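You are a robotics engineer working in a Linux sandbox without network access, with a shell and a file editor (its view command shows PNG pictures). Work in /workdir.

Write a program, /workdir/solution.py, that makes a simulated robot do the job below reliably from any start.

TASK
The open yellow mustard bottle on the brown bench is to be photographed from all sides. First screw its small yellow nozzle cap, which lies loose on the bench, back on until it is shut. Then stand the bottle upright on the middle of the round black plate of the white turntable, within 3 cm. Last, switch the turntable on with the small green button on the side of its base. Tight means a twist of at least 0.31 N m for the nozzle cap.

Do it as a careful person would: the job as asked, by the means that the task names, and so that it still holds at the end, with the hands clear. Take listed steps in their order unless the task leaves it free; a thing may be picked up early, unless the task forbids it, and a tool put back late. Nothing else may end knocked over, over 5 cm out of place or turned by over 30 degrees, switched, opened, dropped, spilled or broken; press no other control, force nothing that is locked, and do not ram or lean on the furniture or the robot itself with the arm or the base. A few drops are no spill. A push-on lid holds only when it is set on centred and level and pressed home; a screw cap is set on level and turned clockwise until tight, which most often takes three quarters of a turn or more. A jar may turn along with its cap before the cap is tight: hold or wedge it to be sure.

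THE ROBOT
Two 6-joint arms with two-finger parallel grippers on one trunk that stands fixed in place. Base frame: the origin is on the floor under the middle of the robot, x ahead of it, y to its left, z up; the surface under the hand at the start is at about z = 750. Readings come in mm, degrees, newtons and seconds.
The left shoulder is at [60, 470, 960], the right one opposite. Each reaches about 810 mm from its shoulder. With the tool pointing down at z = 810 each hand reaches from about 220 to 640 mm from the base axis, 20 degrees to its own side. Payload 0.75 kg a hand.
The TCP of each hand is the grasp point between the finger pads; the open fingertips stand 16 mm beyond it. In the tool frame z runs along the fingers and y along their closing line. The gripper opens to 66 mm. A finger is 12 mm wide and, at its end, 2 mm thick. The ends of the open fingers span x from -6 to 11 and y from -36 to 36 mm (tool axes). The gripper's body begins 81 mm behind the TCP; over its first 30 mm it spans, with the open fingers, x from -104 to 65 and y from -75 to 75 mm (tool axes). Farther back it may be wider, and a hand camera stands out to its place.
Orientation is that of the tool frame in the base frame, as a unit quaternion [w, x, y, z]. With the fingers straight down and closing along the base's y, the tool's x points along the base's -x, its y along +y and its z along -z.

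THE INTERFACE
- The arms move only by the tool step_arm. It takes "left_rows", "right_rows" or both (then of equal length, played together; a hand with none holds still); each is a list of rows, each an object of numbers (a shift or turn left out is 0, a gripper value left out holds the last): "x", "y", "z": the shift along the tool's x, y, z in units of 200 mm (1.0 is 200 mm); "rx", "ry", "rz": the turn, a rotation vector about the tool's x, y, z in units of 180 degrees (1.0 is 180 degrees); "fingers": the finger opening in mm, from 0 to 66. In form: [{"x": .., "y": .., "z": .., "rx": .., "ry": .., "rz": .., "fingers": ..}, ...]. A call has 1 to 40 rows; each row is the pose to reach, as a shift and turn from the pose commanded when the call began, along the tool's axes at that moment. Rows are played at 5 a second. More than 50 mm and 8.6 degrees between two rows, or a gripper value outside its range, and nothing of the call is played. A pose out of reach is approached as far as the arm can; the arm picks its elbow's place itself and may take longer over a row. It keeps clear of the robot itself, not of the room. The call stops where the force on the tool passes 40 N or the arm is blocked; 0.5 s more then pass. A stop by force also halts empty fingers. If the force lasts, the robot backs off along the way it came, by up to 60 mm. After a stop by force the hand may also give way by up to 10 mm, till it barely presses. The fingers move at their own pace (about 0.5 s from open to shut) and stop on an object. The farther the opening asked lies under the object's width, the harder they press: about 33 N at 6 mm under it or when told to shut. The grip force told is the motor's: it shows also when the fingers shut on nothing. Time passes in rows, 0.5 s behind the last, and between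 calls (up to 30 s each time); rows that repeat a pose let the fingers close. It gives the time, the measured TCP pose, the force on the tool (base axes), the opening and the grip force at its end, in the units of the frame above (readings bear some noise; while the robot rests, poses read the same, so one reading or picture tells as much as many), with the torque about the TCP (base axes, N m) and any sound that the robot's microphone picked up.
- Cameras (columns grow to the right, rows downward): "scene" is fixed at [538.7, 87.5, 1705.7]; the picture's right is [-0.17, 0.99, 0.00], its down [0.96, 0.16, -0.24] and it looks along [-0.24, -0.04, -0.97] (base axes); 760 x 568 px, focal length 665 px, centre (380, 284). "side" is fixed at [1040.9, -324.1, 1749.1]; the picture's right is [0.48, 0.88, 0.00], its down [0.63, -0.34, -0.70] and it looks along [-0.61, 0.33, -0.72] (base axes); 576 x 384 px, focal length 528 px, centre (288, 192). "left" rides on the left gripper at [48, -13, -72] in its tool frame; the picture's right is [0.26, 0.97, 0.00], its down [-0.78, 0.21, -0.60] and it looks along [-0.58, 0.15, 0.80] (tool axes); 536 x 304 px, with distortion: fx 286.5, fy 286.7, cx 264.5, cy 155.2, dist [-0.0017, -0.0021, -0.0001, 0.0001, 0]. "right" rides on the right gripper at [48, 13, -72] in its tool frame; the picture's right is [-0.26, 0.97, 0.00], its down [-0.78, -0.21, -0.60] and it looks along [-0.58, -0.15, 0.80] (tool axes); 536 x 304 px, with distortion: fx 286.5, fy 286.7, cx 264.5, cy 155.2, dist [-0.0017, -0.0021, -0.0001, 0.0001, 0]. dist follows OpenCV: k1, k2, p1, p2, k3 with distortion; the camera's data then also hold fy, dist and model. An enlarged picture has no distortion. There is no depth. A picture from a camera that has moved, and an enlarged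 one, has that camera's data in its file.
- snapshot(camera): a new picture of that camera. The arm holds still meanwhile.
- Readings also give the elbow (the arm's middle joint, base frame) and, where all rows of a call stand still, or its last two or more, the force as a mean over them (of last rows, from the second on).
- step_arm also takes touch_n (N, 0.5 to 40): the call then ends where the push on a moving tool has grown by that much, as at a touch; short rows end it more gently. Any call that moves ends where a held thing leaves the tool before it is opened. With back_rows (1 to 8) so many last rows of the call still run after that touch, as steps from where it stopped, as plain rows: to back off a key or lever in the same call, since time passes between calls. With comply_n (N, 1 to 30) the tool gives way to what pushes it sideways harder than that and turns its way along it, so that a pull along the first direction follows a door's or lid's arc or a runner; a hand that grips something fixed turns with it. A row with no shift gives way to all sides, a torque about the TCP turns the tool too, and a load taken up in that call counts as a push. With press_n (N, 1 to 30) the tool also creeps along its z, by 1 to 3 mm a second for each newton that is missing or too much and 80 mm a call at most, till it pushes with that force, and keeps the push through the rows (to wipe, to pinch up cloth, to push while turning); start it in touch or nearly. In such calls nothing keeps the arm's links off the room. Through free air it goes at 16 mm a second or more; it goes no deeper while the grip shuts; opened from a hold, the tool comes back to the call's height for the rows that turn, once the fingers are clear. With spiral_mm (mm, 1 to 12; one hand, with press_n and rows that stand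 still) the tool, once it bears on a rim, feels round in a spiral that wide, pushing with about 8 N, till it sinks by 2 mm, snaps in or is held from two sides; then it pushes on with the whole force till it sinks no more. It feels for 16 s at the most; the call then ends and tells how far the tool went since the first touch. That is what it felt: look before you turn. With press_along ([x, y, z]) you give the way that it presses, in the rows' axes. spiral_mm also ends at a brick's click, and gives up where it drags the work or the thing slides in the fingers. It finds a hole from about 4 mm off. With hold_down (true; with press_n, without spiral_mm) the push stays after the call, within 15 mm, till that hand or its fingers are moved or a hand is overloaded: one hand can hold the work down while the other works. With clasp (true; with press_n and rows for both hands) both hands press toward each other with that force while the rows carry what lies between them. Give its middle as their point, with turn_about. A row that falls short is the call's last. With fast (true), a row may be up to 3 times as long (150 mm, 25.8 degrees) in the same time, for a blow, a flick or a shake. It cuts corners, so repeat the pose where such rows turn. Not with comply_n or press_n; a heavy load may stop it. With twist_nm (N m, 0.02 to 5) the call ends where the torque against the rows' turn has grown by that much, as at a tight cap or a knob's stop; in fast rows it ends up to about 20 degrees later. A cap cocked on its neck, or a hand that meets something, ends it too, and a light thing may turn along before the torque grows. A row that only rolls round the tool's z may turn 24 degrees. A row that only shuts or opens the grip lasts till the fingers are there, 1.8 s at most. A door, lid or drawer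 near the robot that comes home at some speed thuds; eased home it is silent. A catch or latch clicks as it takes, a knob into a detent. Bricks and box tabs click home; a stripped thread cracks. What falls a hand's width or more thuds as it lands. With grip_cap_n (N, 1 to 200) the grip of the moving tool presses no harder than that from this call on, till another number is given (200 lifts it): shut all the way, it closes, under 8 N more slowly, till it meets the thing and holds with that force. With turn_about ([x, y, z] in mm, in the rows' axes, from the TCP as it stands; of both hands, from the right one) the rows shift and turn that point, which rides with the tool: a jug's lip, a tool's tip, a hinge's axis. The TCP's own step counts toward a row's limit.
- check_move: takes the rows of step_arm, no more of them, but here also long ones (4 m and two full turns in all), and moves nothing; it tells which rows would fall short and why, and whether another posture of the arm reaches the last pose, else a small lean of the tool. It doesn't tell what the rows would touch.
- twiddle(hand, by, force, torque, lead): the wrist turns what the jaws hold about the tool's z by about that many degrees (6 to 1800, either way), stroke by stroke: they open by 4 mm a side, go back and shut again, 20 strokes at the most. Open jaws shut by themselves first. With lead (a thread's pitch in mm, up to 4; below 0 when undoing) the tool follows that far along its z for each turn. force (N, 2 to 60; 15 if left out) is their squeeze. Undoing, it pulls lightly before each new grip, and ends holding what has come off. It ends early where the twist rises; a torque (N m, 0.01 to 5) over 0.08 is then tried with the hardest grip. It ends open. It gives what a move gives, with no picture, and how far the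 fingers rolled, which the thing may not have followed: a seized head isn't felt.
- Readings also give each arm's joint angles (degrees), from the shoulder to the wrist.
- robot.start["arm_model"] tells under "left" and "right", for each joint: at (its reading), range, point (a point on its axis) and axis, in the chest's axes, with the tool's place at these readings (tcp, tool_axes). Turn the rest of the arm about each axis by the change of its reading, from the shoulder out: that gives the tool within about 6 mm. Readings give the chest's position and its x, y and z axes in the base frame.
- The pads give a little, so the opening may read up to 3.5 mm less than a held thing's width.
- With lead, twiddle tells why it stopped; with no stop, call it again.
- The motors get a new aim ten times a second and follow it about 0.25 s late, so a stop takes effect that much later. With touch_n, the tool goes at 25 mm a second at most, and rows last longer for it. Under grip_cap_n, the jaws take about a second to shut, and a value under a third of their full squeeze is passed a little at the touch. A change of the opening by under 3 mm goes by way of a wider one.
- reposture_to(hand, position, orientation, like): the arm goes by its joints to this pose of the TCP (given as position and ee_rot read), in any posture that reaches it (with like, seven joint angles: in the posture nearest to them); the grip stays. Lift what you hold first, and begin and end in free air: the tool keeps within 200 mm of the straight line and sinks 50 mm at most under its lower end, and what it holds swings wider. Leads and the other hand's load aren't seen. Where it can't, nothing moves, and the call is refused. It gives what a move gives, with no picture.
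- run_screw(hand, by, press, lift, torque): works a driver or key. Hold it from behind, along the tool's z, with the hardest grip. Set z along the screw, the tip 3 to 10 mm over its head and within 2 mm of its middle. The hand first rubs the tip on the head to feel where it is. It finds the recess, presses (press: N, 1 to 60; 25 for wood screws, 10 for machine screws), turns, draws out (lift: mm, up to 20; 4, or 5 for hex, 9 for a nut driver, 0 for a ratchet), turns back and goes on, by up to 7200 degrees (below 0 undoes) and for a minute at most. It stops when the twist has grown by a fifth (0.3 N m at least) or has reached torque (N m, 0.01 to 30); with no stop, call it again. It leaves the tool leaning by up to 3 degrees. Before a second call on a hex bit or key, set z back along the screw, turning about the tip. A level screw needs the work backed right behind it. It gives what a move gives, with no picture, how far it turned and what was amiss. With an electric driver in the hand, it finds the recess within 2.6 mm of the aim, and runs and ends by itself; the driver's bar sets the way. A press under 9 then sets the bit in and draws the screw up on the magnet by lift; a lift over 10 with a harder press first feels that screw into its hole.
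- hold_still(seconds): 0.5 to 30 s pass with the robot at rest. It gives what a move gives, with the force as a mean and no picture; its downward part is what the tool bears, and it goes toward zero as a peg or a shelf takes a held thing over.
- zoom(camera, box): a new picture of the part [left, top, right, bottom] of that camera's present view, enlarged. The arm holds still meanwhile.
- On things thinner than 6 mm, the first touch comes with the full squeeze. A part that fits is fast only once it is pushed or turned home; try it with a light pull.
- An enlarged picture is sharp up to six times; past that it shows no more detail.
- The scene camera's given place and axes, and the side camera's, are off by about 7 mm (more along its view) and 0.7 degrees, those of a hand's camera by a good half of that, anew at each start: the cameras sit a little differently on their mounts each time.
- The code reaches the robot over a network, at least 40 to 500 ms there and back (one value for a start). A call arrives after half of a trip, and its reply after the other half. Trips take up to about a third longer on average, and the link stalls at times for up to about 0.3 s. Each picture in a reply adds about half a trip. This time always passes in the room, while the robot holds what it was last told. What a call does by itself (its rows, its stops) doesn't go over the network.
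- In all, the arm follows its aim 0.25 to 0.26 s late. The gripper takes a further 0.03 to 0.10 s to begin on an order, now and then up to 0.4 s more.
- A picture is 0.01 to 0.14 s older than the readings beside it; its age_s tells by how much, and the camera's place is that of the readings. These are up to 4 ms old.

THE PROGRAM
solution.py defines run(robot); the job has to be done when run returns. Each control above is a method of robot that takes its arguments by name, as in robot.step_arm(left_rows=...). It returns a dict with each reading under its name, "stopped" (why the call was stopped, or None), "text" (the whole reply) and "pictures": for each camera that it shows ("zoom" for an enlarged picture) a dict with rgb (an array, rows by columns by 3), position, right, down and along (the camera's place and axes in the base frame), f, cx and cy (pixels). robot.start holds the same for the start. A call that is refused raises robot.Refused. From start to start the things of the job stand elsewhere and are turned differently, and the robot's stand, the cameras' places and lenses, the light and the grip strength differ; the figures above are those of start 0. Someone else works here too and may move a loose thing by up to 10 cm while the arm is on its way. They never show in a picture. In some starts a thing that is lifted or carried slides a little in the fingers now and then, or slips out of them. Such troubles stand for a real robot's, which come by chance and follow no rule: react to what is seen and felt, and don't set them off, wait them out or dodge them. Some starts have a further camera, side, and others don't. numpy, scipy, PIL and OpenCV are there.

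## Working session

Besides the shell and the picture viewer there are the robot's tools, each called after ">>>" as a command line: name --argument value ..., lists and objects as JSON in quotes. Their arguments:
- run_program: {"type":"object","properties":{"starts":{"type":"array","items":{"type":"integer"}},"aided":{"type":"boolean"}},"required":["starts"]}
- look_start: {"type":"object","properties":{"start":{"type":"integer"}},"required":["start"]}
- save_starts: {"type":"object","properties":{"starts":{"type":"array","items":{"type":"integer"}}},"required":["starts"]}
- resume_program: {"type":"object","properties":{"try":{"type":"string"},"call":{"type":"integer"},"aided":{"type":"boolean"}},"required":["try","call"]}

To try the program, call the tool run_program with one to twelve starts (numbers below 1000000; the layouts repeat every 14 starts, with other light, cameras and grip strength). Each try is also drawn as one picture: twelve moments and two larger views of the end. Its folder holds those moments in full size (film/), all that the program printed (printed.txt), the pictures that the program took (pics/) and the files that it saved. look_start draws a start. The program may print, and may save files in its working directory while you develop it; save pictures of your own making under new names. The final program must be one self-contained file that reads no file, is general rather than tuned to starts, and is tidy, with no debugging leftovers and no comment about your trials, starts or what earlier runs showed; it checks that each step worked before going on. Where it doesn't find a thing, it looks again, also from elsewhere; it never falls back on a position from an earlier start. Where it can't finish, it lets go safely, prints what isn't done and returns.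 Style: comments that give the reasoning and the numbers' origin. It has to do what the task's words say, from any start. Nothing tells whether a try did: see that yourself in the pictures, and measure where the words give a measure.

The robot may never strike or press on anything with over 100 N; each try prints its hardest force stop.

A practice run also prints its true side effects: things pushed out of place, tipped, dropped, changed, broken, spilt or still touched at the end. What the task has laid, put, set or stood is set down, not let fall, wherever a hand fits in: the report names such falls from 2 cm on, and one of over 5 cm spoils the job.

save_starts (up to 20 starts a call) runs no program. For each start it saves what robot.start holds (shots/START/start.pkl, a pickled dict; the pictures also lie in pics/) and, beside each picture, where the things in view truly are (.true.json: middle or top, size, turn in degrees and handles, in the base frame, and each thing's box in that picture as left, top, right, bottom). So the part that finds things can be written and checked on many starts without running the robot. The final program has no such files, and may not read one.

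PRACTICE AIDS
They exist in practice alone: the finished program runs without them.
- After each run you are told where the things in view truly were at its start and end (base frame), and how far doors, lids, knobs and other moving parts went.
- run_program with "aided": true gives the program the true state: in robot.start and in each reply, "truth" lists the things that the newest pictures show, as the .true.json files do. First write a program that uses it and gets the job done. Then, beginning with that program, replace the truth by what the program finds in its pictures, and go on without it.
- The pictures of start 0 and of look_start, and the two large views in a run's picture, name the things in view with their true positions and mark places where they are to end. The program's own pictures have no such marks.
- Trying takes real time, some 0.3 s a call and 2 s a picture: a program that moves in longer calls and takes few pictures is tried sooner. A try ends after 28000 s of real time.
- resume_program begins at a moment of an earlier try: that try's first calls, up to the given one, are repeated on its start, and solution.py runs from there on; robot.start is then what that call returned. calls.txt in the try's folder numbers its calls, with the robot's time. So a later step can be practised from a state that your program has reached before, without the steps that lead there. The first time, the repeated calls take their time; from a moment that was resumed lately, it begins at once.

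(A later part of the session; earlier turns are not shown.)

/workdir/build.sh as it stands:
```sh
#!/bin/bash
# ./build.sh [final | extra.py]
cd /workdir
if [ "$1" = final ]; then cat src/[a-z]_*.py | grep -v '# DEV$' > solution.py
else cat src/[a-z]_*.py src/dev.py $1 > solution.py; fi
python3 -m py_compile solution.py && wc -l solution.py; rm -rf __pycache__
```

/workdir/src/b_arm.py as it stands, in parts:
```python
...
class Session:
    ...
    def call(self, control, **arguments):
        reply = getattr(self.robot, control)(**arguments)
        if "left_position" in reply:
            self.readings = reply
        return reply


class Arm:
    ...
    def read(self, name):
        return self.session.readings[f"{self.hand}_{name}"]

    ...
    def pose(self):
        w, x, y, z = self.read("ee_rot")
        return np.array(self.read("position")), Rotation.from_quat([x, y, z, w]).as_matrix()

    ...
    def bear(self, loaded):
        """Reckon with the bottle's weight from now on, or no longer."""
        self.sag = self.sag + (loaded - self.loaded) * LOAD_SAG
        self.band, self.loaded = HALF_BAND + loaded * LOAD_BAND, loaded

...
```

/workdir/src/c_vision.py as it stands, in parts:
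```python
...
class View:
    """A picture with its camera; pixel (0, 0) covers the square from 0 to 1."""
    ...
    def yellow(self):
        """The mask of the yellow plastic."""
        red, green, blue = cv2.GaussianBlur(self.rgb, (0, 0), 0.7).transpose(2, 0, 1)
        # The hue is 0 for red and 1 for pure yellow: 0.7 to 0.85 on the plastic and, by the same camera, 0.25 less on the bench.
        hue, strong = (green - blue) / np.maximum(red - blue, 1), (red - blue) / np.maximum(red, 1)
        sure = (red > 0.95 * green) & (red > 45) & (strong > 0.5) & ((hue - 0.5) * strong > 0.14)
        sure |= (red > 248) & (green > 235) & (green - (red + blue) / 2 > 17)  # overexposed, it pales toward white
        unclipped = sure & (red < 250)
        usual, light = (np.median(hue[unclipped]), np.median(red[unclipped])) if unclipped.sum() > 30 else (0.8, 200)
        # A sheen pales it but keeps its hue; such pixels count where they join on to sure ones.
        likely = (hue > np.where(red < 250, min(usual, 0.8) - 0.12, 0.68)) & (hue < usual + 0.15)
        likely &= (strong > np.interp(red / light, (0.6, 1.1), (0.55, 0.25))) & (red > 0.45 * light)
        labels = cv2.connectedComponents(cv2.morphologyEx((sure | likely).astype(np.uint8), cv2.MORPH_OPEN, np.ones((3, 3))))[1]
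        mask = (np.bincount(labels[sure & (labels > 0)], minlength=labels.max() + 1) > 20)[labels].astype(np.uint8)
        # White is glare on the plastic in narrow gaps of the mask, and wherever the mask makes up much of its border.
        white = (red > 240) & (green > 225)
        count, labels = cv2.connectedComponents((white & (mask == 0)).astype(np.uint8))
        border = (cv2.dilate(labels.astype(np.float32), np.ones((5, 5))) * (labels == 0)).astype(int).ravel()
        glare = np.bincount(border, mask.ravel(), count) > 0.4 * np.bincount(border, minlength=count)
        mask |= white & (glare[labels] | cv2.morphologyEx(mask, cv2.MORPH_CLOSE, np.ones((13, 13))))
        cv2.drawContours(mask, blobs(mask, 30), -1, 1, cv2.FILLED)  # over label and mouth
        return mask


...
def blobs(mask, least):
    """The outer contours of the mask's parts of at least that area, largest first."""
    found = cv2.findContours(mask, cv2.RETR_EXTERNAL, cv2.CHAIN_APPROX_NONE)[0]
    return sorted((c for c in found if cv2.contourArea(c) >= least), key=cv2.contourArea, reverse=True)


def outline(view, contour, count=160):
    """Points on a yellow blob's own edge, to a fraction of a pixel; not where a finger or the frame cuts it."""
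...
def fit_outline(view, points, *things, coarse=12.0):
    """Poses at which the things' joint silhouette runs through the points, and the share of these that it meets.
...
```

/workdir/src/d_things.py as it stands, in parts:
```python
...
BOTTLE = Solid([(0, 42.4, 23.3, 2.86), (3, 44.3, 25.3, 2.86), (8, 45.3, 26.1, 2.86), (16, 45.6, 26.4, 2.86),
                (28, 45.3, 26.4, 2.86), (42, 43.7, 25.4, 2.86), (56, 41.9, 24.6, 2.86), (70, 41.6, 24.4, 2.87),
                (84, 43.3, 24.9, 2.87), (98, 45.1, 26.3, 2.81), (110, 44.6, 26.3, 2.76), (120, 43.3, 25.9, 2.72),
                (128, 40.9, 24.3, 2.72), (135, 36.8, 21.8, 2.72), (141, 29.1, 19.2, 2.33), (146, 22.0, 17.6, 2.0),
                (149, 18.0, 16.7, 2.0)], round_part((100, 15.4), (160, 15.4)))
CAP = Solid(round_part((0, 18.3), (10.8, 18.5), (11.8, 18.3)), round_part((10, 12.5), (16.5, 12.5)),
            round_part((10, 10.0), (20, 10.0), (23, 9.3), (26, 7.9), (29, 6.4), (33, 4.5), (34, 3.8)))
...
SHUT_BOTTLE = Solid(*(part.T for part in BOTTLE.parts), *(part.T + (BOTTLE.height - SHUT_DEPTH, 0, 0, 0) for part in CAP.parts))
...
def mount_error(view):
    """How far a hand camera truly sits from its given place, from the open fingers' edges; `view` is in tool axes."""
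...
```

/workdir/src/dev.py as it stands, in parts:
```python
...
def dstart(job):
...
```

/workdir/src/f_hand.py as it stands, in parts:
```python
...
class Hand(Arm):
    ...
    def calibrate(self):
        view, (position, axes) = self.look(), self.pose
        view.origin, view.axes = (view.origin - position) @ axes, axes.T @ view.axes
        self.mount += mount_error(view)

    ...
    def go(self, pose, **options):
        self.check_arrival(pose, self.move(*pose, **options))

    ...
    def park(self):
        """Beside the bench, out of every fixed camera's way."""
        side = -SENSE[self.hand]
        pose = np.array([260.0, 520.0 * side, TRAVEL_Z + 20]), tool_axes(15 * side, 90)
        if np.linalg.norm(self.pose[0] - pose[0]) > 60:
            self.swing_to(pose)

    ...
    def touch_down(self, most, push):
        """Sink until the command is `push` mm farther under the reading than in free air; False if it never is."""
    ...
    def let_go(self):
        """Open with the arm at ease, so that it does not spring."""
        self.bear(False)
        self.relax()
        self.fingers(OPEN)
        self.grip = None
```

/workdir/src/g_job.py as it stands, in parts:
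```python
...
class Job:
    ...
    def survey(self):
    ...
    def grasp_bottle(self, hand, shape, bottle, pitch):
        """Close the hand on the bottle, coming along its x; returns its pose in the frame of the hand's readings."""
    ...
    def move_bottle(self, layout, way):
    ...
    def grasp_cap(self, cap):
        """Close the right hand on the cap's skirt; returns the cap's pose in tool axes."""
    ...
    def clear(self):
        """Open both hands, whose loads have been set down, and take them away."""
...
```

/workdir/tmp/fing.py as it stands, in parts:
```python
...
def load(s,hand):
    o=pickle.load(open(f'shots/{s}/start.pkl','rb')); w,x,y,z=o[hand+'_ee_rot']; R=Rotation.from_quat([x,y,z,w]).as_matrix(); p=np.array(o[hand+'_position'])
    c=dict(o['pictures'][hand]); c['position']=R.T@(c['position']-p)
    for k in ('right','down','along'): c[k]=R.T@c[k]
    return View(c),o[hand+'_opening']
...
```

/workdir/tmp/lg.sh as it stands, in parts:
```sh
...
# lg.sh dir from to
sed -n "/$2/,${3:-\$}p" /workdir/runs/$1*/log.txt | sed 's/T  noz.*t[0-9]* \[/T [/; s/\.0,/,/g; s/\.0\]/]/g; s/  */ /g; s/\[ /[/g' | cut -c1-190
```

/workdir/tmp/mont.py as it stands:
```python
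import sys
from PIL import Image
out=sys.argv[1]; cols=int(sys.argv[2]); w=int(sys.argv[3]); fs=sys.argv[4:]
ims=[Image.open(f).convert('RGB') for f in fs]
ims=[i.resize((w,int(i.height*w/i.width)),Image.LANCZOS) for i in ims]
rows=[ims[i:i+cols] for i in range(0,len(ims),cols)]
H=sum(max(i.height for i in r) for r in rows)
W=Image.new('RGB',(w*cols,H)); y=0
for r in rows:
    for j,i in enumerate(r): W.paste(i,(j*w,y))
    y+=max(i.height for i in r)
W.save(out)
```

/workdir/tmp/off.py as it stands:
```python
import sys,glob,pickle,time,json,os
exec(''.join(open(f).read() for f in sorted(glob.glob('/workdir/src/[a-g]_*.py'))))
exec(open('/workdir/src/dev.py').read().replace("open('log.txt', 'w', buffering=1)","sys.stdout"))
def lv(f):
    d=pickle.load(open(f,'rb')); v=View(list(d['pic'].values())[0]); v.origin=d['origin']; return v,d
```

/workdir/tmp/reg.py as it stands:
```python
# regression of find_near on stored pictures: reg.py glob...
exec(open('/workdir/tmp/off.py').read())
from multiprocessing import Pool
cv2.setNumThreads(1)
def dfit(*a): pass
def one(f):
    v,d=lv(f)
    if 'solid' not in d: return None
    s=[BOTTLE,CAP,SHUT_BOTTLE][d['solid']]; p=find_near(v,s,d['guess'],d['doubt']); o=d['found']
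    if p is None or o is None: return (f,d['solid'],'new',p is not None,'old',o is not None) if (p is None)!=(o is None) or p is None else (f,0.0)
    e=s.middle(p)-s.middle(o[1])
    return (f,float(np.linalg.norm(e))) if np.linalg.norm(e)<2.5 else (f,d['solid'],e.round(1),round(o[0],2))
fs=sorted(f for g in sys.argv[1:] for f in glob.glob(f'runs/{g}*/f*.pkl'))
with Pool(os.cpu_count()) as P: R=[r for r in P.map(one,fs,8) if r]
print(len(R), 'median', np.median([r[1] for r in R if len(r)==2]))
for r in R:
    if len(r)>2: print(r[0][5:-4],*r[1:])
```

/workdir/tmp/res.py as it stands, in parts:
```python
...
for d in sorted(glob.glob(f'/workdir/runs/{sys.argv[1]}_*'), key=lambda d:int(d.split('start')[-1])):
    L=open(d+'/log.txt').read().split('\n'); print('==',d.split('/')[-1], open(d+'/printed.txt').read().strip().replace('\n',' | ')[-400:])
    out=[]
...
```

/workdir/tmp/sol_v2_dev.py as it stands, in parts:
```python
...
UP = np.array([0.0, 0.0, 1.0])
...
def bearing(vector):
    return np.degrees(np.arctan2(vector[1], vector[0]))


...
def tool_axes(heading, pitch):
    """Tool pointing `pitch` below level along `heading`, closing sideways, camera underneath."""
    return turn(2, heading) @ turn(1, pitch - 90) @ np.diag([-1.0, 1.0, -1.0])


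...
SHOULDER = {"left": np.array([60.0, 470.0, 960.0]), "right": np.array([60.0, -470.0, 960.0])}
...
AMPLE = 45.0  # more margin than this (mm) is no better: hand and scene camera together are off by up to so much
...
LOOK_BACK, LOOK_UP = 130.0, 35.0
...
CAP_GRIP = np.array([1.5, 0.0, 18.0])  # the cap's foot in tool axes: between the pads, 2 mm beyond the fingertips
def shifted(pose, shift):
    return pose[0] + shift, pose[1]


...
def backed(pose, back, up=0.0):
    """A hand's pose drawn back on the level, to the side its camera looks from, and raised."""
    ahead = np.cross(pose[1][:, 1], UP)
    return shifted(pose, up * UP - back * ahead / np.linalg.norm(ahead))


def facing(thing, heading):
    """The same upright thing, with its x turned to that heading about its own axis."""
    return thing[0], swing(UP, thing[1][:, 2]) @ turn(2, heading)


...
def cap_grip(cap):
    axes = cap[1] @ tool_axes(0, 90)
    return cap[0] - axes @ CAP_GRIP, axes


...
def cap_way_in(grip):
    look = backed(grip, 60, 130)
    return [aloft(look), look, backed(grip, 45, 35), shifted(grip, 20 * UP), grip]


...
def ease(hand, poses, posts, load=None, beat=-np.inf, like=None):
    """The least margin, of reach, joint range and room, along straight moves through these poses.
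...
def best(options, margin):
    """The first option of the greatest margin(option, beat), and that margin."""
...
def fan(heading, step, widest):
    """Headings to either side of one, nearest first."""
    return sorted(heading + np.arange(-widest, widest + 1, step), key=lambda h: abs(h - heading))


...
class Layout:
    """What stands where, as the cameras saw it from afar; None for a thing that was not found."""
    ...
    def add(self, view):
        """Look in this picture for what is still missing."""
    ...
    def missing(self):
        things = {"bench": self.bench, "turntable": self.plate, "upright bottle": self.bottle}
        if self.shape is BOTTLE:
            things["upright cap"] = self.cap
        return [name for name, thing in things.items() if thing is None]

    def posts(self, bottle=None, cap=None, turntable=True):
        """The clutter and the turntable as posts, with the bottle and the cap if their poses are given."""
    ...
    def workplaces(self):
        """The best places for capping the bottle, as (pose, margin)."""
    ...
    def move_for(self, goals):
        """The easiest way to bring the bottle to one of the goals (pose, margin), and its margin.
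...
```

```bash
cd /workdir; sed -i 's/> 0.4 \* np.bincount(border, minlength=count)/> 0.5 * np.bincount(border, minlength=count)/; s/makes up much of its border/makes up most of its border/' src/c_vision.py; cat > tmp/q4.py <<'E'
exec(open('/workdir/tmp/off.py').read())
for r in sorted(glob.glob('runs/03[245]_*')):
    S=[]
    for f in sorted(glob.glob(r+'/f*.pkl')):
        d=pickle.load(open(f,'rb'))
        if 'scene' in d['pic'] and 'solid' not in d and 'poses' not in d: S.append(f)
    o=[]
    for f,sh in ((S[0],BOTTLE),(S[-1],SHUT_BOTTLE)):
        v,_=lv(f); L=Layout(sh); L.add(v); c=L.clutter[L.clutter[:,1]<-150]
        o.append(f"{np.median(c,0).round() if len(c) else None} {L.plate[0][:2].round()} {L.missing() or ''}")
    print(r[5:],*o)
E
python3 tmp/q4.py | paste - - ; cat runs/035_start109/calls.txt | sed -n '1,8p;20,24p' | cut -c1-200; ls runs/035_start109 | grep -v '^f[0-9]'
```

```text
032_start13 [ 624. -308.] [569. 141.]  [ 624. -308.] [569. 141.] 	032_start2 [ 612. -200.] [470. 137.]  [ 612. -200.] [470. 137.] 
032_start7 None [454. 161.]  None [454. 161.] 	032_start9 None [468. 188.]  None [468. 188.] 
034_start0 [ 624. -224.] [471. 198.]  [ 624. -224.] [471. 198.] 	034_start1 [ 516. -344.] [474. 104.]  [ 516. -344.] [474. 104.] 
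034_start10 [ 552. -284.] [516. 193.]  [ 552. -284.] [516. 193.] 	034_start11 [ 528. -368.] [463.  92.]  [ 528. -368.] [463.  92.] 
034_start12 [ 642. -308.] [426. 102.]  [ 642. -308.] [426. 102.] 	034_start3 [ 576. -284.] [416. 205.]  [ 576. -284.] [416. 205.] 
034_start4 [ 624. -200.] [470. 207.]  [ 624. -200.] [470. 207.] 	034_start5 None [519. 206.]  None [519. 206.] 
034_start6 None [475. 132.]  None [475. 132.] 	034_start8 [ 564. -320.] [475. 104.]  [ 564. -320.] [475. 104.] 
035_start100 [ 618. -182.] [474. 159.]  [ 618. -182.] [474. 159.] 	035_start101 [ 588. -320.] [414. 193.]  [ 588. -320.] [414. 194.] 
035_start102 None [480. 189.]  None [480. 189.] 	035_start103 [ 528. -260.] [532. 186.]  [ 528. -260.] [532. 185.] 
035_start104 [ 600. -380.] [451. 153.]  [ 600. -374.] [451. 153.] 	035_start105 None [467. 159.]  None [467. 159.] 
035_start106 None [476.  95.]  None [475.  95.] 	035_start107 None [471. 197.]  None [471. 197.] 
035_start108 [ 576. -248.] [530. 193.]  [ 576. -248.] [530. 193.] 	035_start109 None [466. 107.]  None [466. 107.] 
035_start110 None [418.  91.]  None [418.  91.] 	035_start111 None [571. 144.]  None [571. 144.] 
1 2.0 s reposture_to
2 2.2 s snapshot
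3 4.6 s reposture_to
4 4.7 s snapshot
5 4.9 s snapshot
6 10.1 s reposture_to
7 12.1 s step_arm
8 12.2 s snapshot
20 22.8 s snapshot
21 23.0 s snapshot
22 25.2 s step_arm
23 25.3 s snapshot
24 25.5 s snapshot
calls.txt
film
film.png
log.txt
pics
printed.txt
solution.py
```

```bash
cd /workdir; python3 tmp/mont.py tmp/v.png 4 400 $(for s in 102 105 106 107 109 110 111 103; do ls runs/035_start$s/f00[56].png | head -1; done)
```

```text
(no output)
```

View /workdir/tmp/v.png

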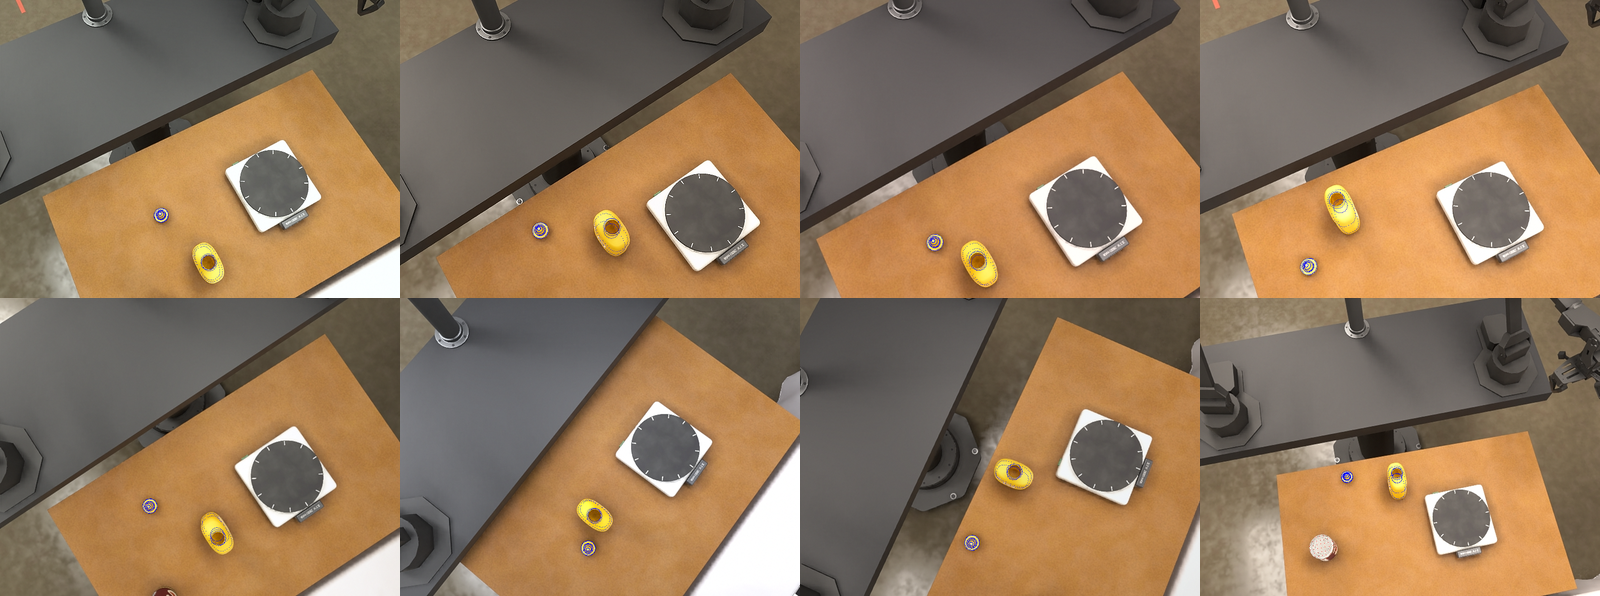

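```bash
cd /workdir
cat > tmp/e20.py <<'E'

def tz(s, name, cam):
    for c in (cam, 'scene'):
        for t in s.call('snapshot', camera=c).get('truth') or []:
            if t['name'] == name: return t['centre'][2], t['tilt']
    return np.nan, np.nan
def run(robot):
    job = Job(robot); dstart(job); s = job.session; h = job.right
    for hand in (job.right, job.left): hand.park(); hand.calibrate()
    for k in range(3):
        try:
            L = job.survey(); cap, _ = best([facing(L.cap, a) for a in fan(bearing(L.cap[0] - SHOULDER["right"]), 25, 125)], lambda c, b: ease('right', cap_way_in(cap_grip(c))[::-1], L.posts(L.bottle)))
            job.grasp_cap(cap); home = h.pose; out = []
            for up in (39, 150, 290, 290, 290, 30):
                h.go(shifted(home, up * UP)); z, t = tz(s, 'nozzle cap', 'right'); out.append(f"{h.pose[0][2] - home[0][2] - z + 767:.0f}/t{t}")
                if not h.holds: break
                if up == 290: s.call('hold_still', seconds=4)
            print('cap', out, h.read('opening'))
            if h.holds: h.touch_down(50, 4)
        except Setback as e: print('SB', e)
        job.clear()
        try:
            L = job.survey(); way, m = L.move_for([(L.bottle, AMPLE)] if k else L.workplaces())
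            if not k:
                job.move_bottle(L, way); job.clear(); L = job.survey(); way, m = L.move_for([(L.bottle, AMPLE)])
            b = job.hands[way[0]]; job.grasp_bottle(b, BOTTLE, way[2], way[1]); home = b.pose; b.bear(True); out = []
            for up in (15, 30, 45, 60, 60, 60, 60):
                b.go(shifted(home, up * UP), step=12); z, t = tz(s, 'mustard bottle', way[0]); out.append(f"{b.pose[0][2] - home[0][2] - z + 830:.0f}/t{t}")
                if up == 60: s.call('hold_still', seconds=3)
            print('bottle', way[:2], out, b.grip, b.read('opening'))
            b.touch_down(90, 10); b.let_go(); b.way_out = [backed(b.pose, LOOK_BACK, LOOK_UP)]
        except Setback as e: print('SB', e)
        job.clear()
E
./build.sh tmp/e20.py
```

```text
1611 solution.py
```

>>> run_program --starts '[2,109,0]' --aided true

```text
start 2: the program ran to its end; ended at 418 s after 334 calls; force stops 0; side effects: none; picture: runs/036_start2/film.png
truly, at the start (base frame, mm): mustard bottle middle [510.0, -114.0, 830.0], turned 180.0 degrees; photo turntable top [470.0, 150.0, 797.0], turned 0.0 degrees; turntable button middle [373.0, 92.0, 769.0], slid to -0.0 (shut 0.0, open 2.0); nozzle cap middle [400.0, -100.0, 767.0], turned 180.0 degrees; turntable plate middle [470.0, 150.0, 793.0], turned to -0.0 degrees (shut 0.0, open 90.0); photo turntable middle [470.0, 150.0, 768.0], turned -90.0 degrees; soup can middle [620.0, -200.0, 801.0], turned 180.0 degrees; battery pack middle [576.0, 150.0, 769.0], turned -90.0 degrees
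truly, at the end (base frame, mm): mustard bottle middle [292.0, -1.0, 830.0], turned -89.0 degrees; photo turntable top [470.0, 150.0, 797.0], turned 0.0 degrees; turntable button middle [373.0, 92.0, 769.0], slid to -0.0 (shut 0.0, open 2.0); turntable plate middle [470.0, 150.0, 793.0], turned to -0.0 degrees (shut 0.0, open 90.0); photo turntable middle [470.0, 150.0, 768.0], turned -90.0 degrees; nozzle cap middle [398.0, -106.0, 767.0], turned -180.0 degrees; battery pack middle [576.0, 150.0, 769.0], turned -90.0 degrees
truly, parts that move: turntable button slides from 0 (shut) to 2 (open) mm: -0 at the start, -0 to -0 on the way, -0 at the end; turntable plate turns from 0 (shut) to 90 (open) degrees: -0 at the start, -0 to -0 on the way, -0 at the end
cap ['-1/t0', '-0/t1', '0/t1', '-1/t0', '-0/t1', '0/t0'] 35.7
bottle ('left', 55) ['-0/t0', '0/t1', '3/t3', '4/t3', '4/t3', '4/t3', '3/t3'] 53.5 53.9
cap ['1/t3', '1/t2', '1/t3', '1/t3', '2/t3', '2/t5'] 35.8
bottle ('left', 55) ['0/t1', '0/t1', '-0/t1', '-0/t0', '0/t1', '-0/t1', '0/t1'] 53.4 53.4
cap ['-0/t1', '-1/t1', '4/t1', '4/t1', '4/t0', '4/t0'] 35.5
bottle ('left', 55) ['-0/t1', '-0/t1', '1/t1', '0/t0', '1/t1', '-0/t1', '0/t1'] 53.7 53.7

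start 109: the program ran to its end; ended at 416 s after 314 calls; force stops 0; side effects: none; picture: runs/036_start109/film.png
truly, at the start (base frame, mm): mustard bottle middle [484.0, -122.0, 830.0], turned 180.0 degrees; photo turntable top [470.0, 100.0, 797.0], turned 0.0 degrees; turntable button middle [373.0, 42.0, 769.0], slid to -0.0 (shut 0.0, open 2.0); turntable plate middle [470.0, 100.0, 793.0], turned to -0.0 degrees (shut 0.0, open 90.0); photo turntable middle [470.0, 100.0, 768.0], turned -90.0 degrees; nozzle cap middle [341.0, -230.0, 767.0], turned 180.0 degrees; battery pack middle [576.0, 100.0, 769.0], turned -90.0 degrees; soup can middle [561.0, -330.0, 801.0], turned 180.0 degrees
truly, at the end (base frame, mm): mustard bottle middle [327.0, -82.0, 830.0], turned -76.0 degrees; photo turntable top [470.0, 100.0, 797.0], turned 0.0 degrees; turntable button middle [373.0, 42.0, 769.0], slid to -0.0 (shut 0.0, open 2.0); turntable plate middle [470.0, 100.0, 793.0], turned to -0.0 degrees (shut 0.0, open 90.0); photo turntable middle [470.0, 100.0, 768.0], turned -90.0 degrees; nozzle cap middle [342.0, -233.0, 767.0], turned 175.0 degrees; battery pack middle [576.0, 100.0, 769.0], turned -90.0 degrees
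truly, parts that move: turntable button slides from 0 (shut) to 2 (open) mm: -0 at the start, -0 to -0 on the way, -0 at the end; turntable plate turns from 0 (shut) to 90 (open) degrees: -0 at the start, -0 to -0 on the way, -0 at the end
cap ['0/t0', '-0/t1', '1/t9', '1/t9', '1/t9', '0/t12'] 35.9
bottle ('left', 25) ['1/t0', '-0/t0', '0/t1', '-0/t0', '-0/t1', '0/t1', '1/t2'] 50.2 50.2
cap ['-0/t1', '-0/t1', '1/t6', '1/t6', '0/t6', '0/t5'] 35.6
bottle ('left', 25) ['-0/t0', '0/t0', '1/t0', '1/t0', '1/t0', '1/t1', '1/t1'] 50.5 50.5
cap ['0/t1', '-0/t1', '0/t1', '0/t1', '0/t1', '-0/t0'] 35.7
bottle ('left', 25) ['0/t0', '0/t0', '0/t0', '0/t0', '1/t0', '0/t1', '0/t1'] 50.2 50.2

start 0: the program ran to its end; ended at 463 s after 312 calls; force stops 0; side effects: none; picture: runs/036_start0/film.png
truly, at the start (base frame, mm): mustard bottle middle [573.0, 27.0, 830.0], turned 180.0 degrees; photo turntable top [470.0, 200.0, 797.0], turned 0.0 degrees; turntable button middle [373.0, 142.0, 769.0], slid to -0.0 (shut 0.0, open 2.0); nozzle cap middle [400.0, -98.0, 767.0], turned 180.0 degrees; turntable plate middle [470.0, 200.0, 793.0], turned to -0.0 degrees (shut 0.0, open 90.0); photo turntable middle [470.0, 200.0, 768.0], turned -90.0 degrees; battery pack middle [576.0, 200.0, 769.0], turned -90.0 degrees; soup can middle [620.0, -198.0, 801.0], turned 180.0 degrees
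truly, at the end (base frame, mm): mustard bottle middle [304.0, 0.0, 830.0], turned 91.0 degrees; photo turntable top [470.0, 200.0, 797.0], turned 0.0 degrees; turntable button middle [373.0, 142.0, 769.0], slid to -0.0 (shut 0.0, open 2.0); turntable plate middle [470.0, 200.0, 793.0], turned to -0.0 degrees (shut 0.0, open 90.0); photo turntable middle [470.0, 200.0, 768.0], turned -90.0 degrees; nozzle cap middle [408.0, -95.0, 767.0], turned 178.0 degrees; battery pack middle [576.0, 200.0, 769.0], turned -90.0 degrees
truly, parts that move: turntable button slides from 0 (shut) to 2 (open) mm: -0 at the start, -0 to -0 on the way, -0 at the end; turntable plate turns from 0 (shut) to 90 (open) degrees: -0 at the start, -0 to -0 on the way, -0 at the end
cap ['-1/t1', '-1/t1', '3/t1', '4/t1', '4/t1', '9/t0'] 35.4
bottle ('left', 55) ['0/t0', '0/t0', '0/t0', '-0/t0', '0/t1', '-0/t1', '1/t1'] 53.3 53.3
cap ['-1/t0', '-0/t0', '-1/t1', '0/t0', '0/t1', '3/t1'] 35.6
bottle ('left', 55) ['15/t1', '15/t2', '14/t2', '15/t1', '15/t1', '15/t1', '16/t1'] 53.5 54.6
cap ['-0/t1', '3/t0', '3/t1', '4/t0', '4/t0', '7/t1'] 35.5
bottle ('left', 55) ['-0/t1', '-0/t1', '-0/t0', '1/t0', '0/t1', '-0/t0', '1/t0'] 53.2 53.2
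```

```bash
cd /workdir; ls runs/036_start109/pics | sed -n '1,40p' | tr '\n' ' '; ls runs/036_start109/pics | wc -l; f=$(ls runs/036_start109/pics/*right*.json | sed -n 8p); echo $f; cat $f | tr -d ' \n' | cut -c1-600; echo; grep -n 'closed 3' -A22 runs/036_start109/log.txt | sed -n 1,14p | cut -c1-150
```

```text
000_left.json 000_left.png 000_right.json 000_right.png 000_scene.json 000_scene.png 000_side.json 000_side.png 002_right.json 002_right.png 004_left.json 004_left.png 005_scene.json 005_scene.png 008_right.json 008_right.png 011_right.json 011_right.png 013_right.json 013_right.png 015_right.json 015_right.png 018_side.json 018_side.png 020_right.json 020_right.png 022_right.json 022_right.png 025_right.json 025_right.png 029_right.json 029_right.png 033_right.json 033_right.png 037_right.json 037_right.png 050_scene.json 050_scene.png 054_right.json 054_right.png 200
runs/036_start109/pics/022_right.json
{"position":[291.4,-210.5,994.3],"right":[0.3947,0.9183,0.0315],"down":[0.7319,-0.3348,0.5935],"along":[0.5556,-0.2111,-0.8043],"f":286.5,"cx":264.5,"cy":155.2,"fy":286.7,"dist":[-0.0017,-0.0021,-0.0001,0.0001,0],"model":"radial","age_s":0.023}

14:[16]    T closed 36.0 noz [340.0, -232.0, 767.0] y-180.0 t0 | mus [484.0, -122.0, 830.0] y180.0 t0 [-144. -110.  -63.]
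15-[17]    mv r [ 340.1 -229.4  806.8] err [ 0.3 -1.3 -0.7] [-0.2  0.4  0.2] q [ 40  20 116   2  44  46] 36.0 
16-[19]    mv r [ 338.6 -227.3  922.2] err [-1.2  0.8  3.7] [ 0.2 -0.7 -0.5] q [ 41   6 109   1  63  48] 36.0 
17-[21]    mv r [ 340.7 -228.6 1056.4] err [ 0.9 -0.5 -2.1] [-0.1  0.1  0.8] q [40  1 89  1 89 47] 35.9 
18-[24]    mv r [ 340.1 -227.7 1060.3] err [0.3 0.4 1.8] [ 0.1 -0.1 -0.4] q [40  1 89  1 89 48] 35.9 
19-[27]    mv r [ 339.1 -227.6 1059.8] err [-0.7  0.5  1.3] [ 0.2 -0.   0.3] q [40  1 89  1 89 48] 35.9 
20-[30]    mv r [ 339.  -226.9  796.8] err [-0.8  1.2 -1.7] [0.1 0.1 0.3] q [ 40  21 116   2  41  46] 35.9 
21-[32]      down [ 339.8 -227.6  791.4] 0.6 [1.3, 2.0, 6.2] [ 0.1  0.  -0.  -0.1 -0.1  0.4] 
22-[33]      down [ 339.1 -227.9  784.6] -0.2 [0.6, -0.2, 5.9] [-0.  -0.1 -0.   0.1 -0.2  0.1] 
23-[34]      down [ 339.6 -227.8  779. ] 0.2 [2.3, 1.8, 6.9] [ 0.1 -0.  -0.1 -0.1  0.   0.3] 
24-[35]      down [ 339.2 -228.1  772.7] -0.1 [0.2, 0.1, 7.9] [ 0.1 -0.1 -0.1 -0.1 -0.1  0.3] 
25-[36]      down [ 340.4 -227.7  770.7] 3.9 [-0.3, -2.1, 14.1] [ 0.1  0.6 -0.1  0.  -0.3  0.3] 
26-[37]      down [ 341.3 -227.8  768.8] 8.0 [-4.4, -5.4, 23.8] [ 0.2  1.2 -0.2  0.2 -0.7  0.2] 
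27-[41]    mv r [ 263.9 -520.  1076.2] err [ 3.9  0.  -3.8] [0.1 1.  0.2] q [-14 -27 113   0  95   1] 65.7 
```

```bash
cd /workdir; cat > tmp/capset.py <<'E'
exec(open('/workdir/tmp/off.py').read())
import re,ast
def dfit(*a): pass
CAM=np.array([[-0.26,0.97,0],[-0.78,-0.21,-0.60],[-0.58,-0.15,0.80]]).T; u,_,vt=np.linalg.svd(CAM); CAM=u@vt
def toolview(f,mount=np.zeros(3)):
    p=json.load(open(f[:-4]+'.json')); p['rgb']=np.array(Image.open(f).convert('RGB')); v=View(p)
    v.origin=np.array([48.,13,-72])+mount; v.axes=CAM; return v
def sets(r):
    mount=mount_error(toolview(r+'/pics/002_right.png'))
    T=[ast.literal_eval(l[4:l.index(']')+1]) for l in open(r+'/printed.txt') if l.startswith('cap')]
    N=[int(l[1:l.index(']')]) for l in open(r+'/log.txt') if 'T closed 3' in l]
    for n,t in zip(N,T):
        fs=[f for f in sorted(glob.glob(r+'/pics/*_right.png')) if int(f.split('/')[-1][:3])>n][:6]
        yield [(toolview(f,mount),x,f) for f,x in zip(fs,t)]
NOM=(CAP_GRIP,tool_axes(0,90).T)
E
cat > tmp/q5.py <<'E'
exec(open('/workdir/tmp/capset.py').read())
ims=[]
for r in sorted(glob.glob('runs/036_*')):
  for S in sets(r):
    out=[];row=[]
    for v,t,f in S:
        pts=np.concatenate([outline(v,b) for b in blobs(v.yellow,400)[:1]])
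        (p,),sh=fit_outline(v,pts,(CAP,NOM,np.array([4,1.5,6,2,8,0.1])),coarse=4)
        out.append(f"{t}: {p[0][0]:.1f},{p[0][2]:.1f},{p[1][0,2]*57.3:.0f}° {sh:.2f}")
        im=v.rgb.clip(0,255).astype(np.uint8)
        for u in pts: cv2.circle(im,tuple(u.astype(int).tolist()),0,(255,0,0))
        row.append(im[70:240,200:380])
    print(' | '.join(out)); ims.append(np.hstack(row))
Image.fromarray(np.vstack([ims[i] for i in (0,2,3,4,8)])).save('tmp/v.png')
E
python3 tmp/q5.py
```

```text
Traceback (most recent call last):
  File "/workdir/tmp/q5.py", line 4, in <module>
    for S in sets(r):
             ~~~~^^^
  File "<string>", line 9, in sets
  File "<string>", line 6, in toolview
FileNotFoundError: [Errno 2] No such file or directory: 'runs/036_start0/pics/002_right.json'
```

View /workdir/tmp/v.png

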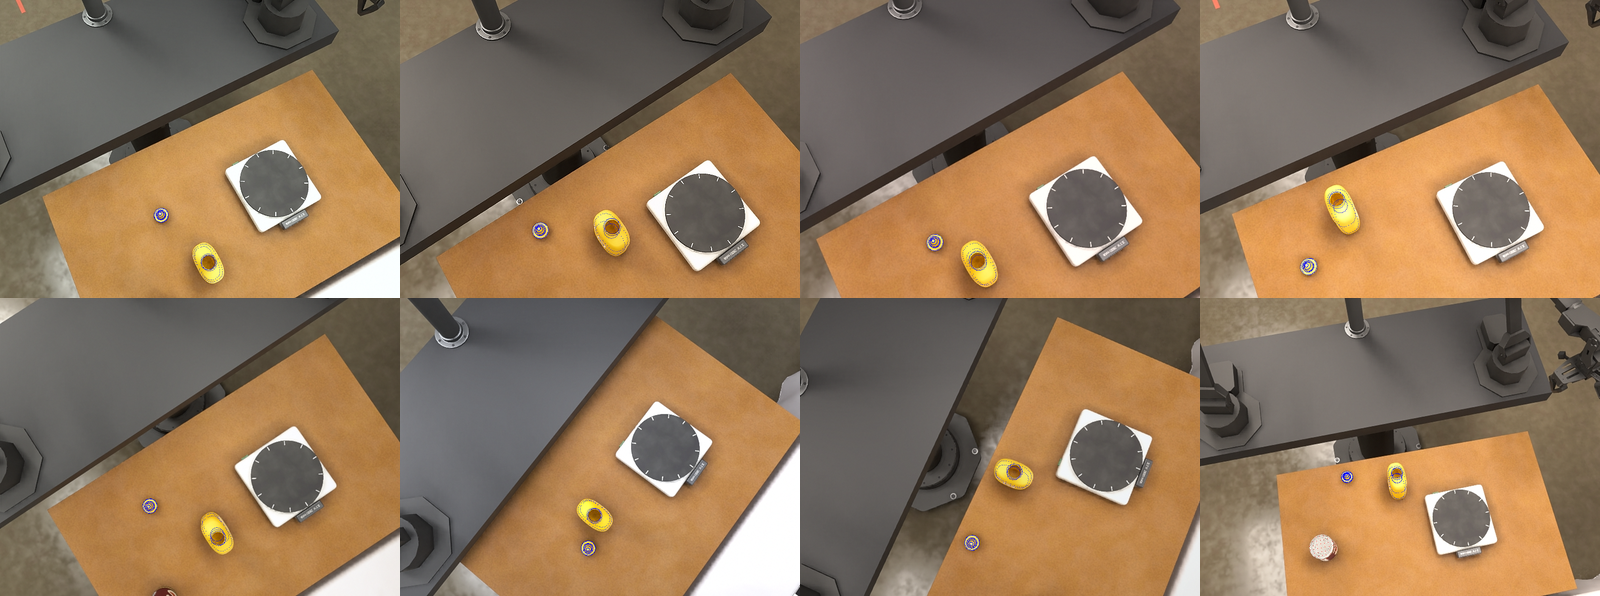

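```bash
cd /workdir; sed -i "s#toolview(r+'/pics/002_right.png')#toolview(sorted(glob.glob(r+'/pics/*_right.png'))[1])#" tmp/capset.py; python3 tmp/q5.py
```

```text
-1/t1: 3.5,16.8,-0° 1.00 | -1/t1: 4.1,16.8,-0° 0.95 | 3/t1: 4.1,16.7,-0° 0.99 | 4/t1: 5.1,18.7,-6° 0.59 | 4/t1: 5.2,17.6,-5° 0.54 | 9/t0: 5.0,18.5,-6° 0.59
-1/t0: 1.0,18.5,-1° 0.00 | -0/t0: -1.6,19.7,2° 0.25 | -1/t1: 5.5,35.2,-2° 0.74 | 0/t0: 3.9,18.6,0° 1.00 | 0/t1: 4.4,18.3,-0° 1.00 | 3/t1: 4.4,18.3,-0° 1.00
-0/t1: 0.7,18.0,0° 0.00 | 3/t0: -1.8,19.8,2° 0.23 | 3/t1: 6.6,32.4,-3° 0.55 | 4/t0: 5.0,19.2,-0° 1.00 | 4/t0: 4.3,17.7,-0° 1.00 | 7/t1: 3.9,16.9,0° 1.00
0/t0: 0.9,19.2,0° 1.00 | -0/t1: 0.9,19.3,0° 1.00 | 1/t9: -0.6,19.6,4° 0.94 | 1/t9: -0.7,19.6,5° 0.95 | 1/t9: -0.7,19.6,5° 0.97 | 0/t12: -1.4,19.6,5° 0.94
-0/t1: 0.1,16.4,0° 0.00 | -0/t1: 0.3,15.7,-2° 0.34 | 1/t6: 6.5,31.5,-3° 0.50 | 1/t6: 5.0,19.8,0° 1.00 | 0/t6: 1.0,16.6,0° 1.00 | 0/t5: 0.7,16.0,0° 0.96
0/t1: -0.5,2.4,3° 0.17 | -0/t1: -3.0,14.7,5° 0.30 | 0/t1: 2.1,32.0,1° 0.53 | 0/t1: 1.2,18.1,-0° 1.00 | 0/t1: 1.4,17.5,-0° 1.00 | -0/t0: 1.3,17.5,0° 1.00
-1/t0: 2.8,17.5,0° 0.97 | -0/t1: 2.8,17.4,0° 1.00 | 0/t1: 2.9,17.5,-0° 0.58 | -1/t0: 2.9,17.4,0° 0.59 | -0/t1: 2.8,17.5,0° 1.00 | 0/t0: 2.7,17.6,0° 0.97
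1/t3: 0.2,14.7,-1° 0.00 | 1/t2: 0.9,17.6,-0° 0.00 | 1/t3: 4.1,33.6,-2° 0.67 | 1/t3: 6.2,18.0,0° 1.00 | 2/t3: 7.0,17.3,-1° 1.00 | 2/t5: 5.2,16.0,-0° 1.00
-0/t1: -0.2,15.3,0° 0.00 | -1/t1: 1.1,17.2,-1° 0.00 | 4/t1: 3.2,33.4,-1° 0.64 | 4/t1: 5.3,19.8,-0° 1.00 | 4/t0: 5.9,17.3,-0° 1.00 | 4/t0: 5.1,17.0,-0° 1.00
```

```bash
cd /workdir; python3 - <<'E'
s=open('tmp/capset.py').read()
a=s.index("    N=[int"); b=s.index("NOM=")
s=s[:a]+'''    F=sorted(glob.glob(r+'/pics/*_right.png')); z=np.array([json.load(open(f[:-4]+'.json'))['position'][2] for f in F])
    N=[i for i in range(2,len(F)-6) if (z[i+2:i+5]>1100).all() and z[i+5]<910 and z[i]<910 and z[i+1]<1020]
    for n,t in zip(N,T): yield [(toolview(f,mount),x,f) for f,x in zip(F[n:n+6],t)]
'''+s[b:]
open('tmp/capset.py','w').write(s)
E
python3 tmp/q5.py
```

```text
-1/t1: 4.1,16.8,-0° 0.95 | -1/t1: 4.1,16.7,-0° 0.99 | 3/t1: 5.1,18.7,-6° 0.59 | 4/t1: 5.2,17.6,-5° 0.54 | 4/t1: 5.0,18.5,-6° 0.59 | 9/t0: 3.8,25.1,-0° 0.95
-1/t0: 4.4,18.3,-0° 1.00 | -0/t0: 4.4,18.3,-0° 1.00 | -1/t1: 4.4,18.5,-0° 1.00 | 0/t0: 4.4,18.5,-0° 0.98 | 0/t1: 4.3,18.6,-0° 1.00 | 3/t1: 4.1,20.1,0° 1.00
0/t0: 0.9,19.2,0° 1.00 | -0/t1: 0.9,19.3,0° 1.00 | 1/t9: -0.6,19.6,4° 0.94 | 1/t9: -0.7,19.6,5° 0.95 | 1/t9: -0.7,19.6,5° 0.97 | 0/t12: -1.4,19.6,5° 0.94
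-0/t1: 0.7,16.0,0° 0.96 | -0/t1: 0.6,16.1,0° 1.00 | 1/t6: -0.1,16.6,6° 1.00 | 1/t6: -0.1,16.6,6° 1.00 | 0/t6: -0.1,16.6,5° 1.00 | 0/t5: -0.1,16.5,5° 0.96
-1/t0: 2.8,17.5,0° 0.97 | -0/t1: 2.8,17.4,0° 1.00 | 0/t1: 2.9,17.5,-0° 0.58 | -1/t0: 2.9,17.4,0° 0.59 | -0/t1: 2.8,17.5,0° 1.00 | 0/t0: 2.7,17.6,0° 0.97
1/t3: 1.0,17.6,3° 1.00 | 1/t2: 1.0,17.6,3° 1.00 | 1/t3: 1.0,17.7,3° 1.00 | 1/t3: 1.0,17.6,3° 1.00 | 2/t3: 1.0,17.6,3° 1.00 | 2/t5: 0.6,18.5,5° 1.00Traceback (most recent call last):
  File "/workdir/tmp/q5.py", line 14, in <module>
    Image.fromarray(np.vstack([ims[i] for i in (0,2,3,4,8)])).save('tmp/v.png')
                               ~~~^^^
IndexError: list index out of range
```

View /workdir/tmp/v.png

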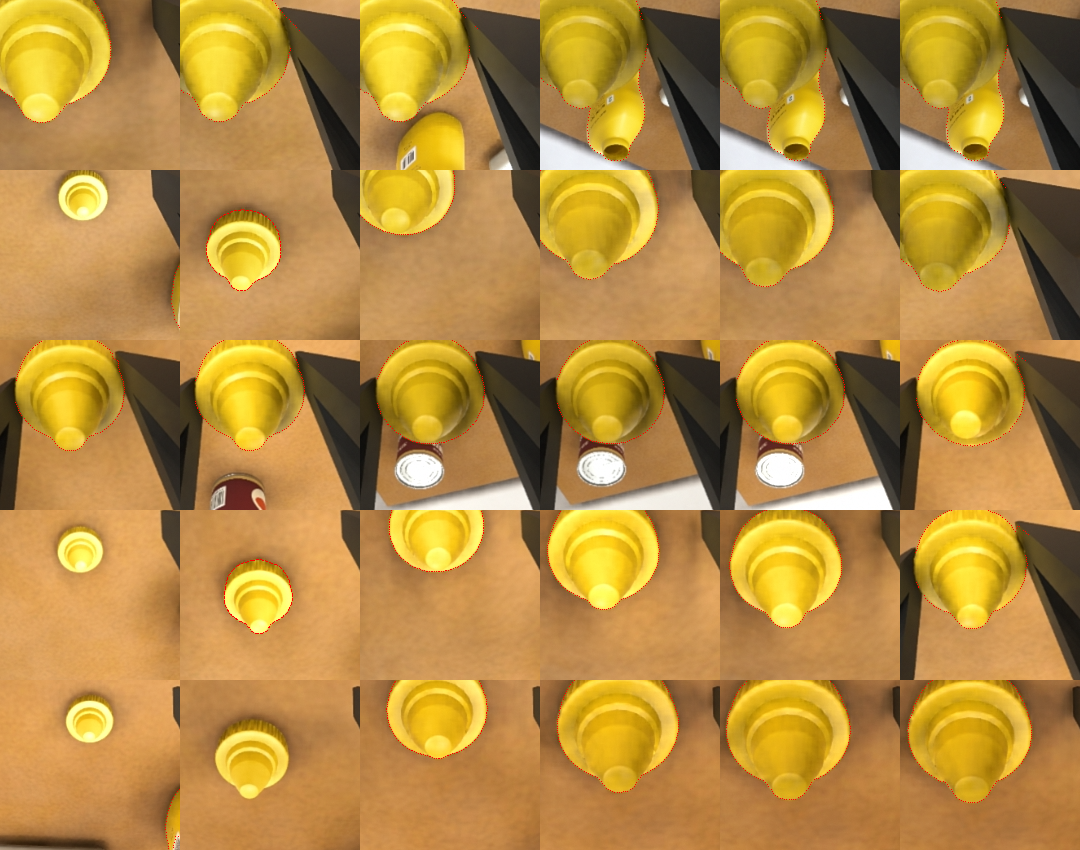

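```bash
cd /workdir; for s in 101 103; do grep fit2 runs/035_start$s/log.txt | cut -c1-175; done; python3 tmp/mont.py tmp/v.png 4 400 $(for s in 101 103; do grep fit2 runs/035_start$s/log.txt | sed 's/^\[\([0-9]*\)\].*/\1/' | awk -v s=$s '{printf "runs/035_start%s/f%03d.png\n", s, $1}' | sed -n '1p;2p;4p;$p'; done)
```

```text
[99]     fit2 1.0 neck [376.3 -66.4 912. ] up [ 4.  -0.7] hd -59 cap-neck [ 8.1  0.3 64. ] capup [ 3.8 -0.5] capmid-botmid [ 14.9  -0.8 160.8]
[101]     fit2 0.97 neck [377.9 -66.9 912. ] up [ 4.  -0.7] hd -59 cap-neck [ 2.8  0.1 30. ] capup [ 4.8 -0.3] capmid-botmid [  9.9  -1.  126.7]
[103]     fit2 0.96 neck [378.7 -67.2 912.1] up [ 4.  -0.7] hd -59 cap-neck [ 0.6  0.4 17.8] capup [ 4.5 -0.4] capmid-botmid [  7.6  -0.7 114.5]
[105]     fit2 0.95 neck [379.3 -67.7 911.8] up [ 4.  -0.7] hd -59 cap-neck [0.8 0.7 5.5] capup [ 4.  -0.5] capmid-botmid [  7.6  -0.5 102.2]
[114]     fit2 0.85 neck [380.2 -68.  911.5] up [ 4.  -0.7] hd -59 cap-neck [ 1.8  2.6 -1.1] capup [ 1.9 -3. ] capmid-botmid [ 8.   0.7 95.7]
[117]     fit2 0.86 neck [380.  -68.8 911.2] up [ 4.  -0.7] hd -60 cap-neck [ 0.3  0.2 -5.6] capup [ 0.7 -4.1] capmid-botmid [ 6.1 -2.  91.2]
[89]     fit2 1.0 neck [348.5  -0.9 913.6] up [ 0.9 -2.5] hd -91 cap-neck [ 1.9 -5.5 61. ] capup [ 1.6 -2.6] capmid-botmid [  3.6  -9.8 157.9]
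[91]     fit2 0.93 neck [348.4  -1.9 913.4] up [ 0.9 -2.5] hd -91 cap-neck [-0.4 -1.6 34.2] capup [ 1.5 -1.5] capmid-botmid [  1.3  -5.5 131.1]
[93]     fit2 0.96 neck [348.5  -2.8 913. ] up [ 0.9 -2.5] hd -91 cap-neck [-0.8 -2.1  7.9] capup [ 1.3 -1.6] capmid-botmid [  0.8  -6.  104.8]
[95]     fit2 0.99 neck [348.3  -2.5 913.1] up [ 0.9 -2.5] hd -91 cap-neck [-0.  -0.4 21.4] capup [ 0.9 -2.6] capmid-botmid [  1.5  -4.6 118.3]
[97]     fit2 0.91 neck [348.6  -3.2 913. ] up [ 0.9 -2.5] hd -91 cap-neck [-0.3  0.2  8.9] capup [ 0.9 -2.7] capmid-botmid [  1.2  -4.1 105.8]
[106]     fit2 0.87 neck [348.8  -3.4 912.8] up [ 0.9 -2.5] hd -91 cap-neck [-0.2  0.6 -4.8] capup [-0.  -4.3] capmid-botmid [ 1.  -4.1 92.1]
```

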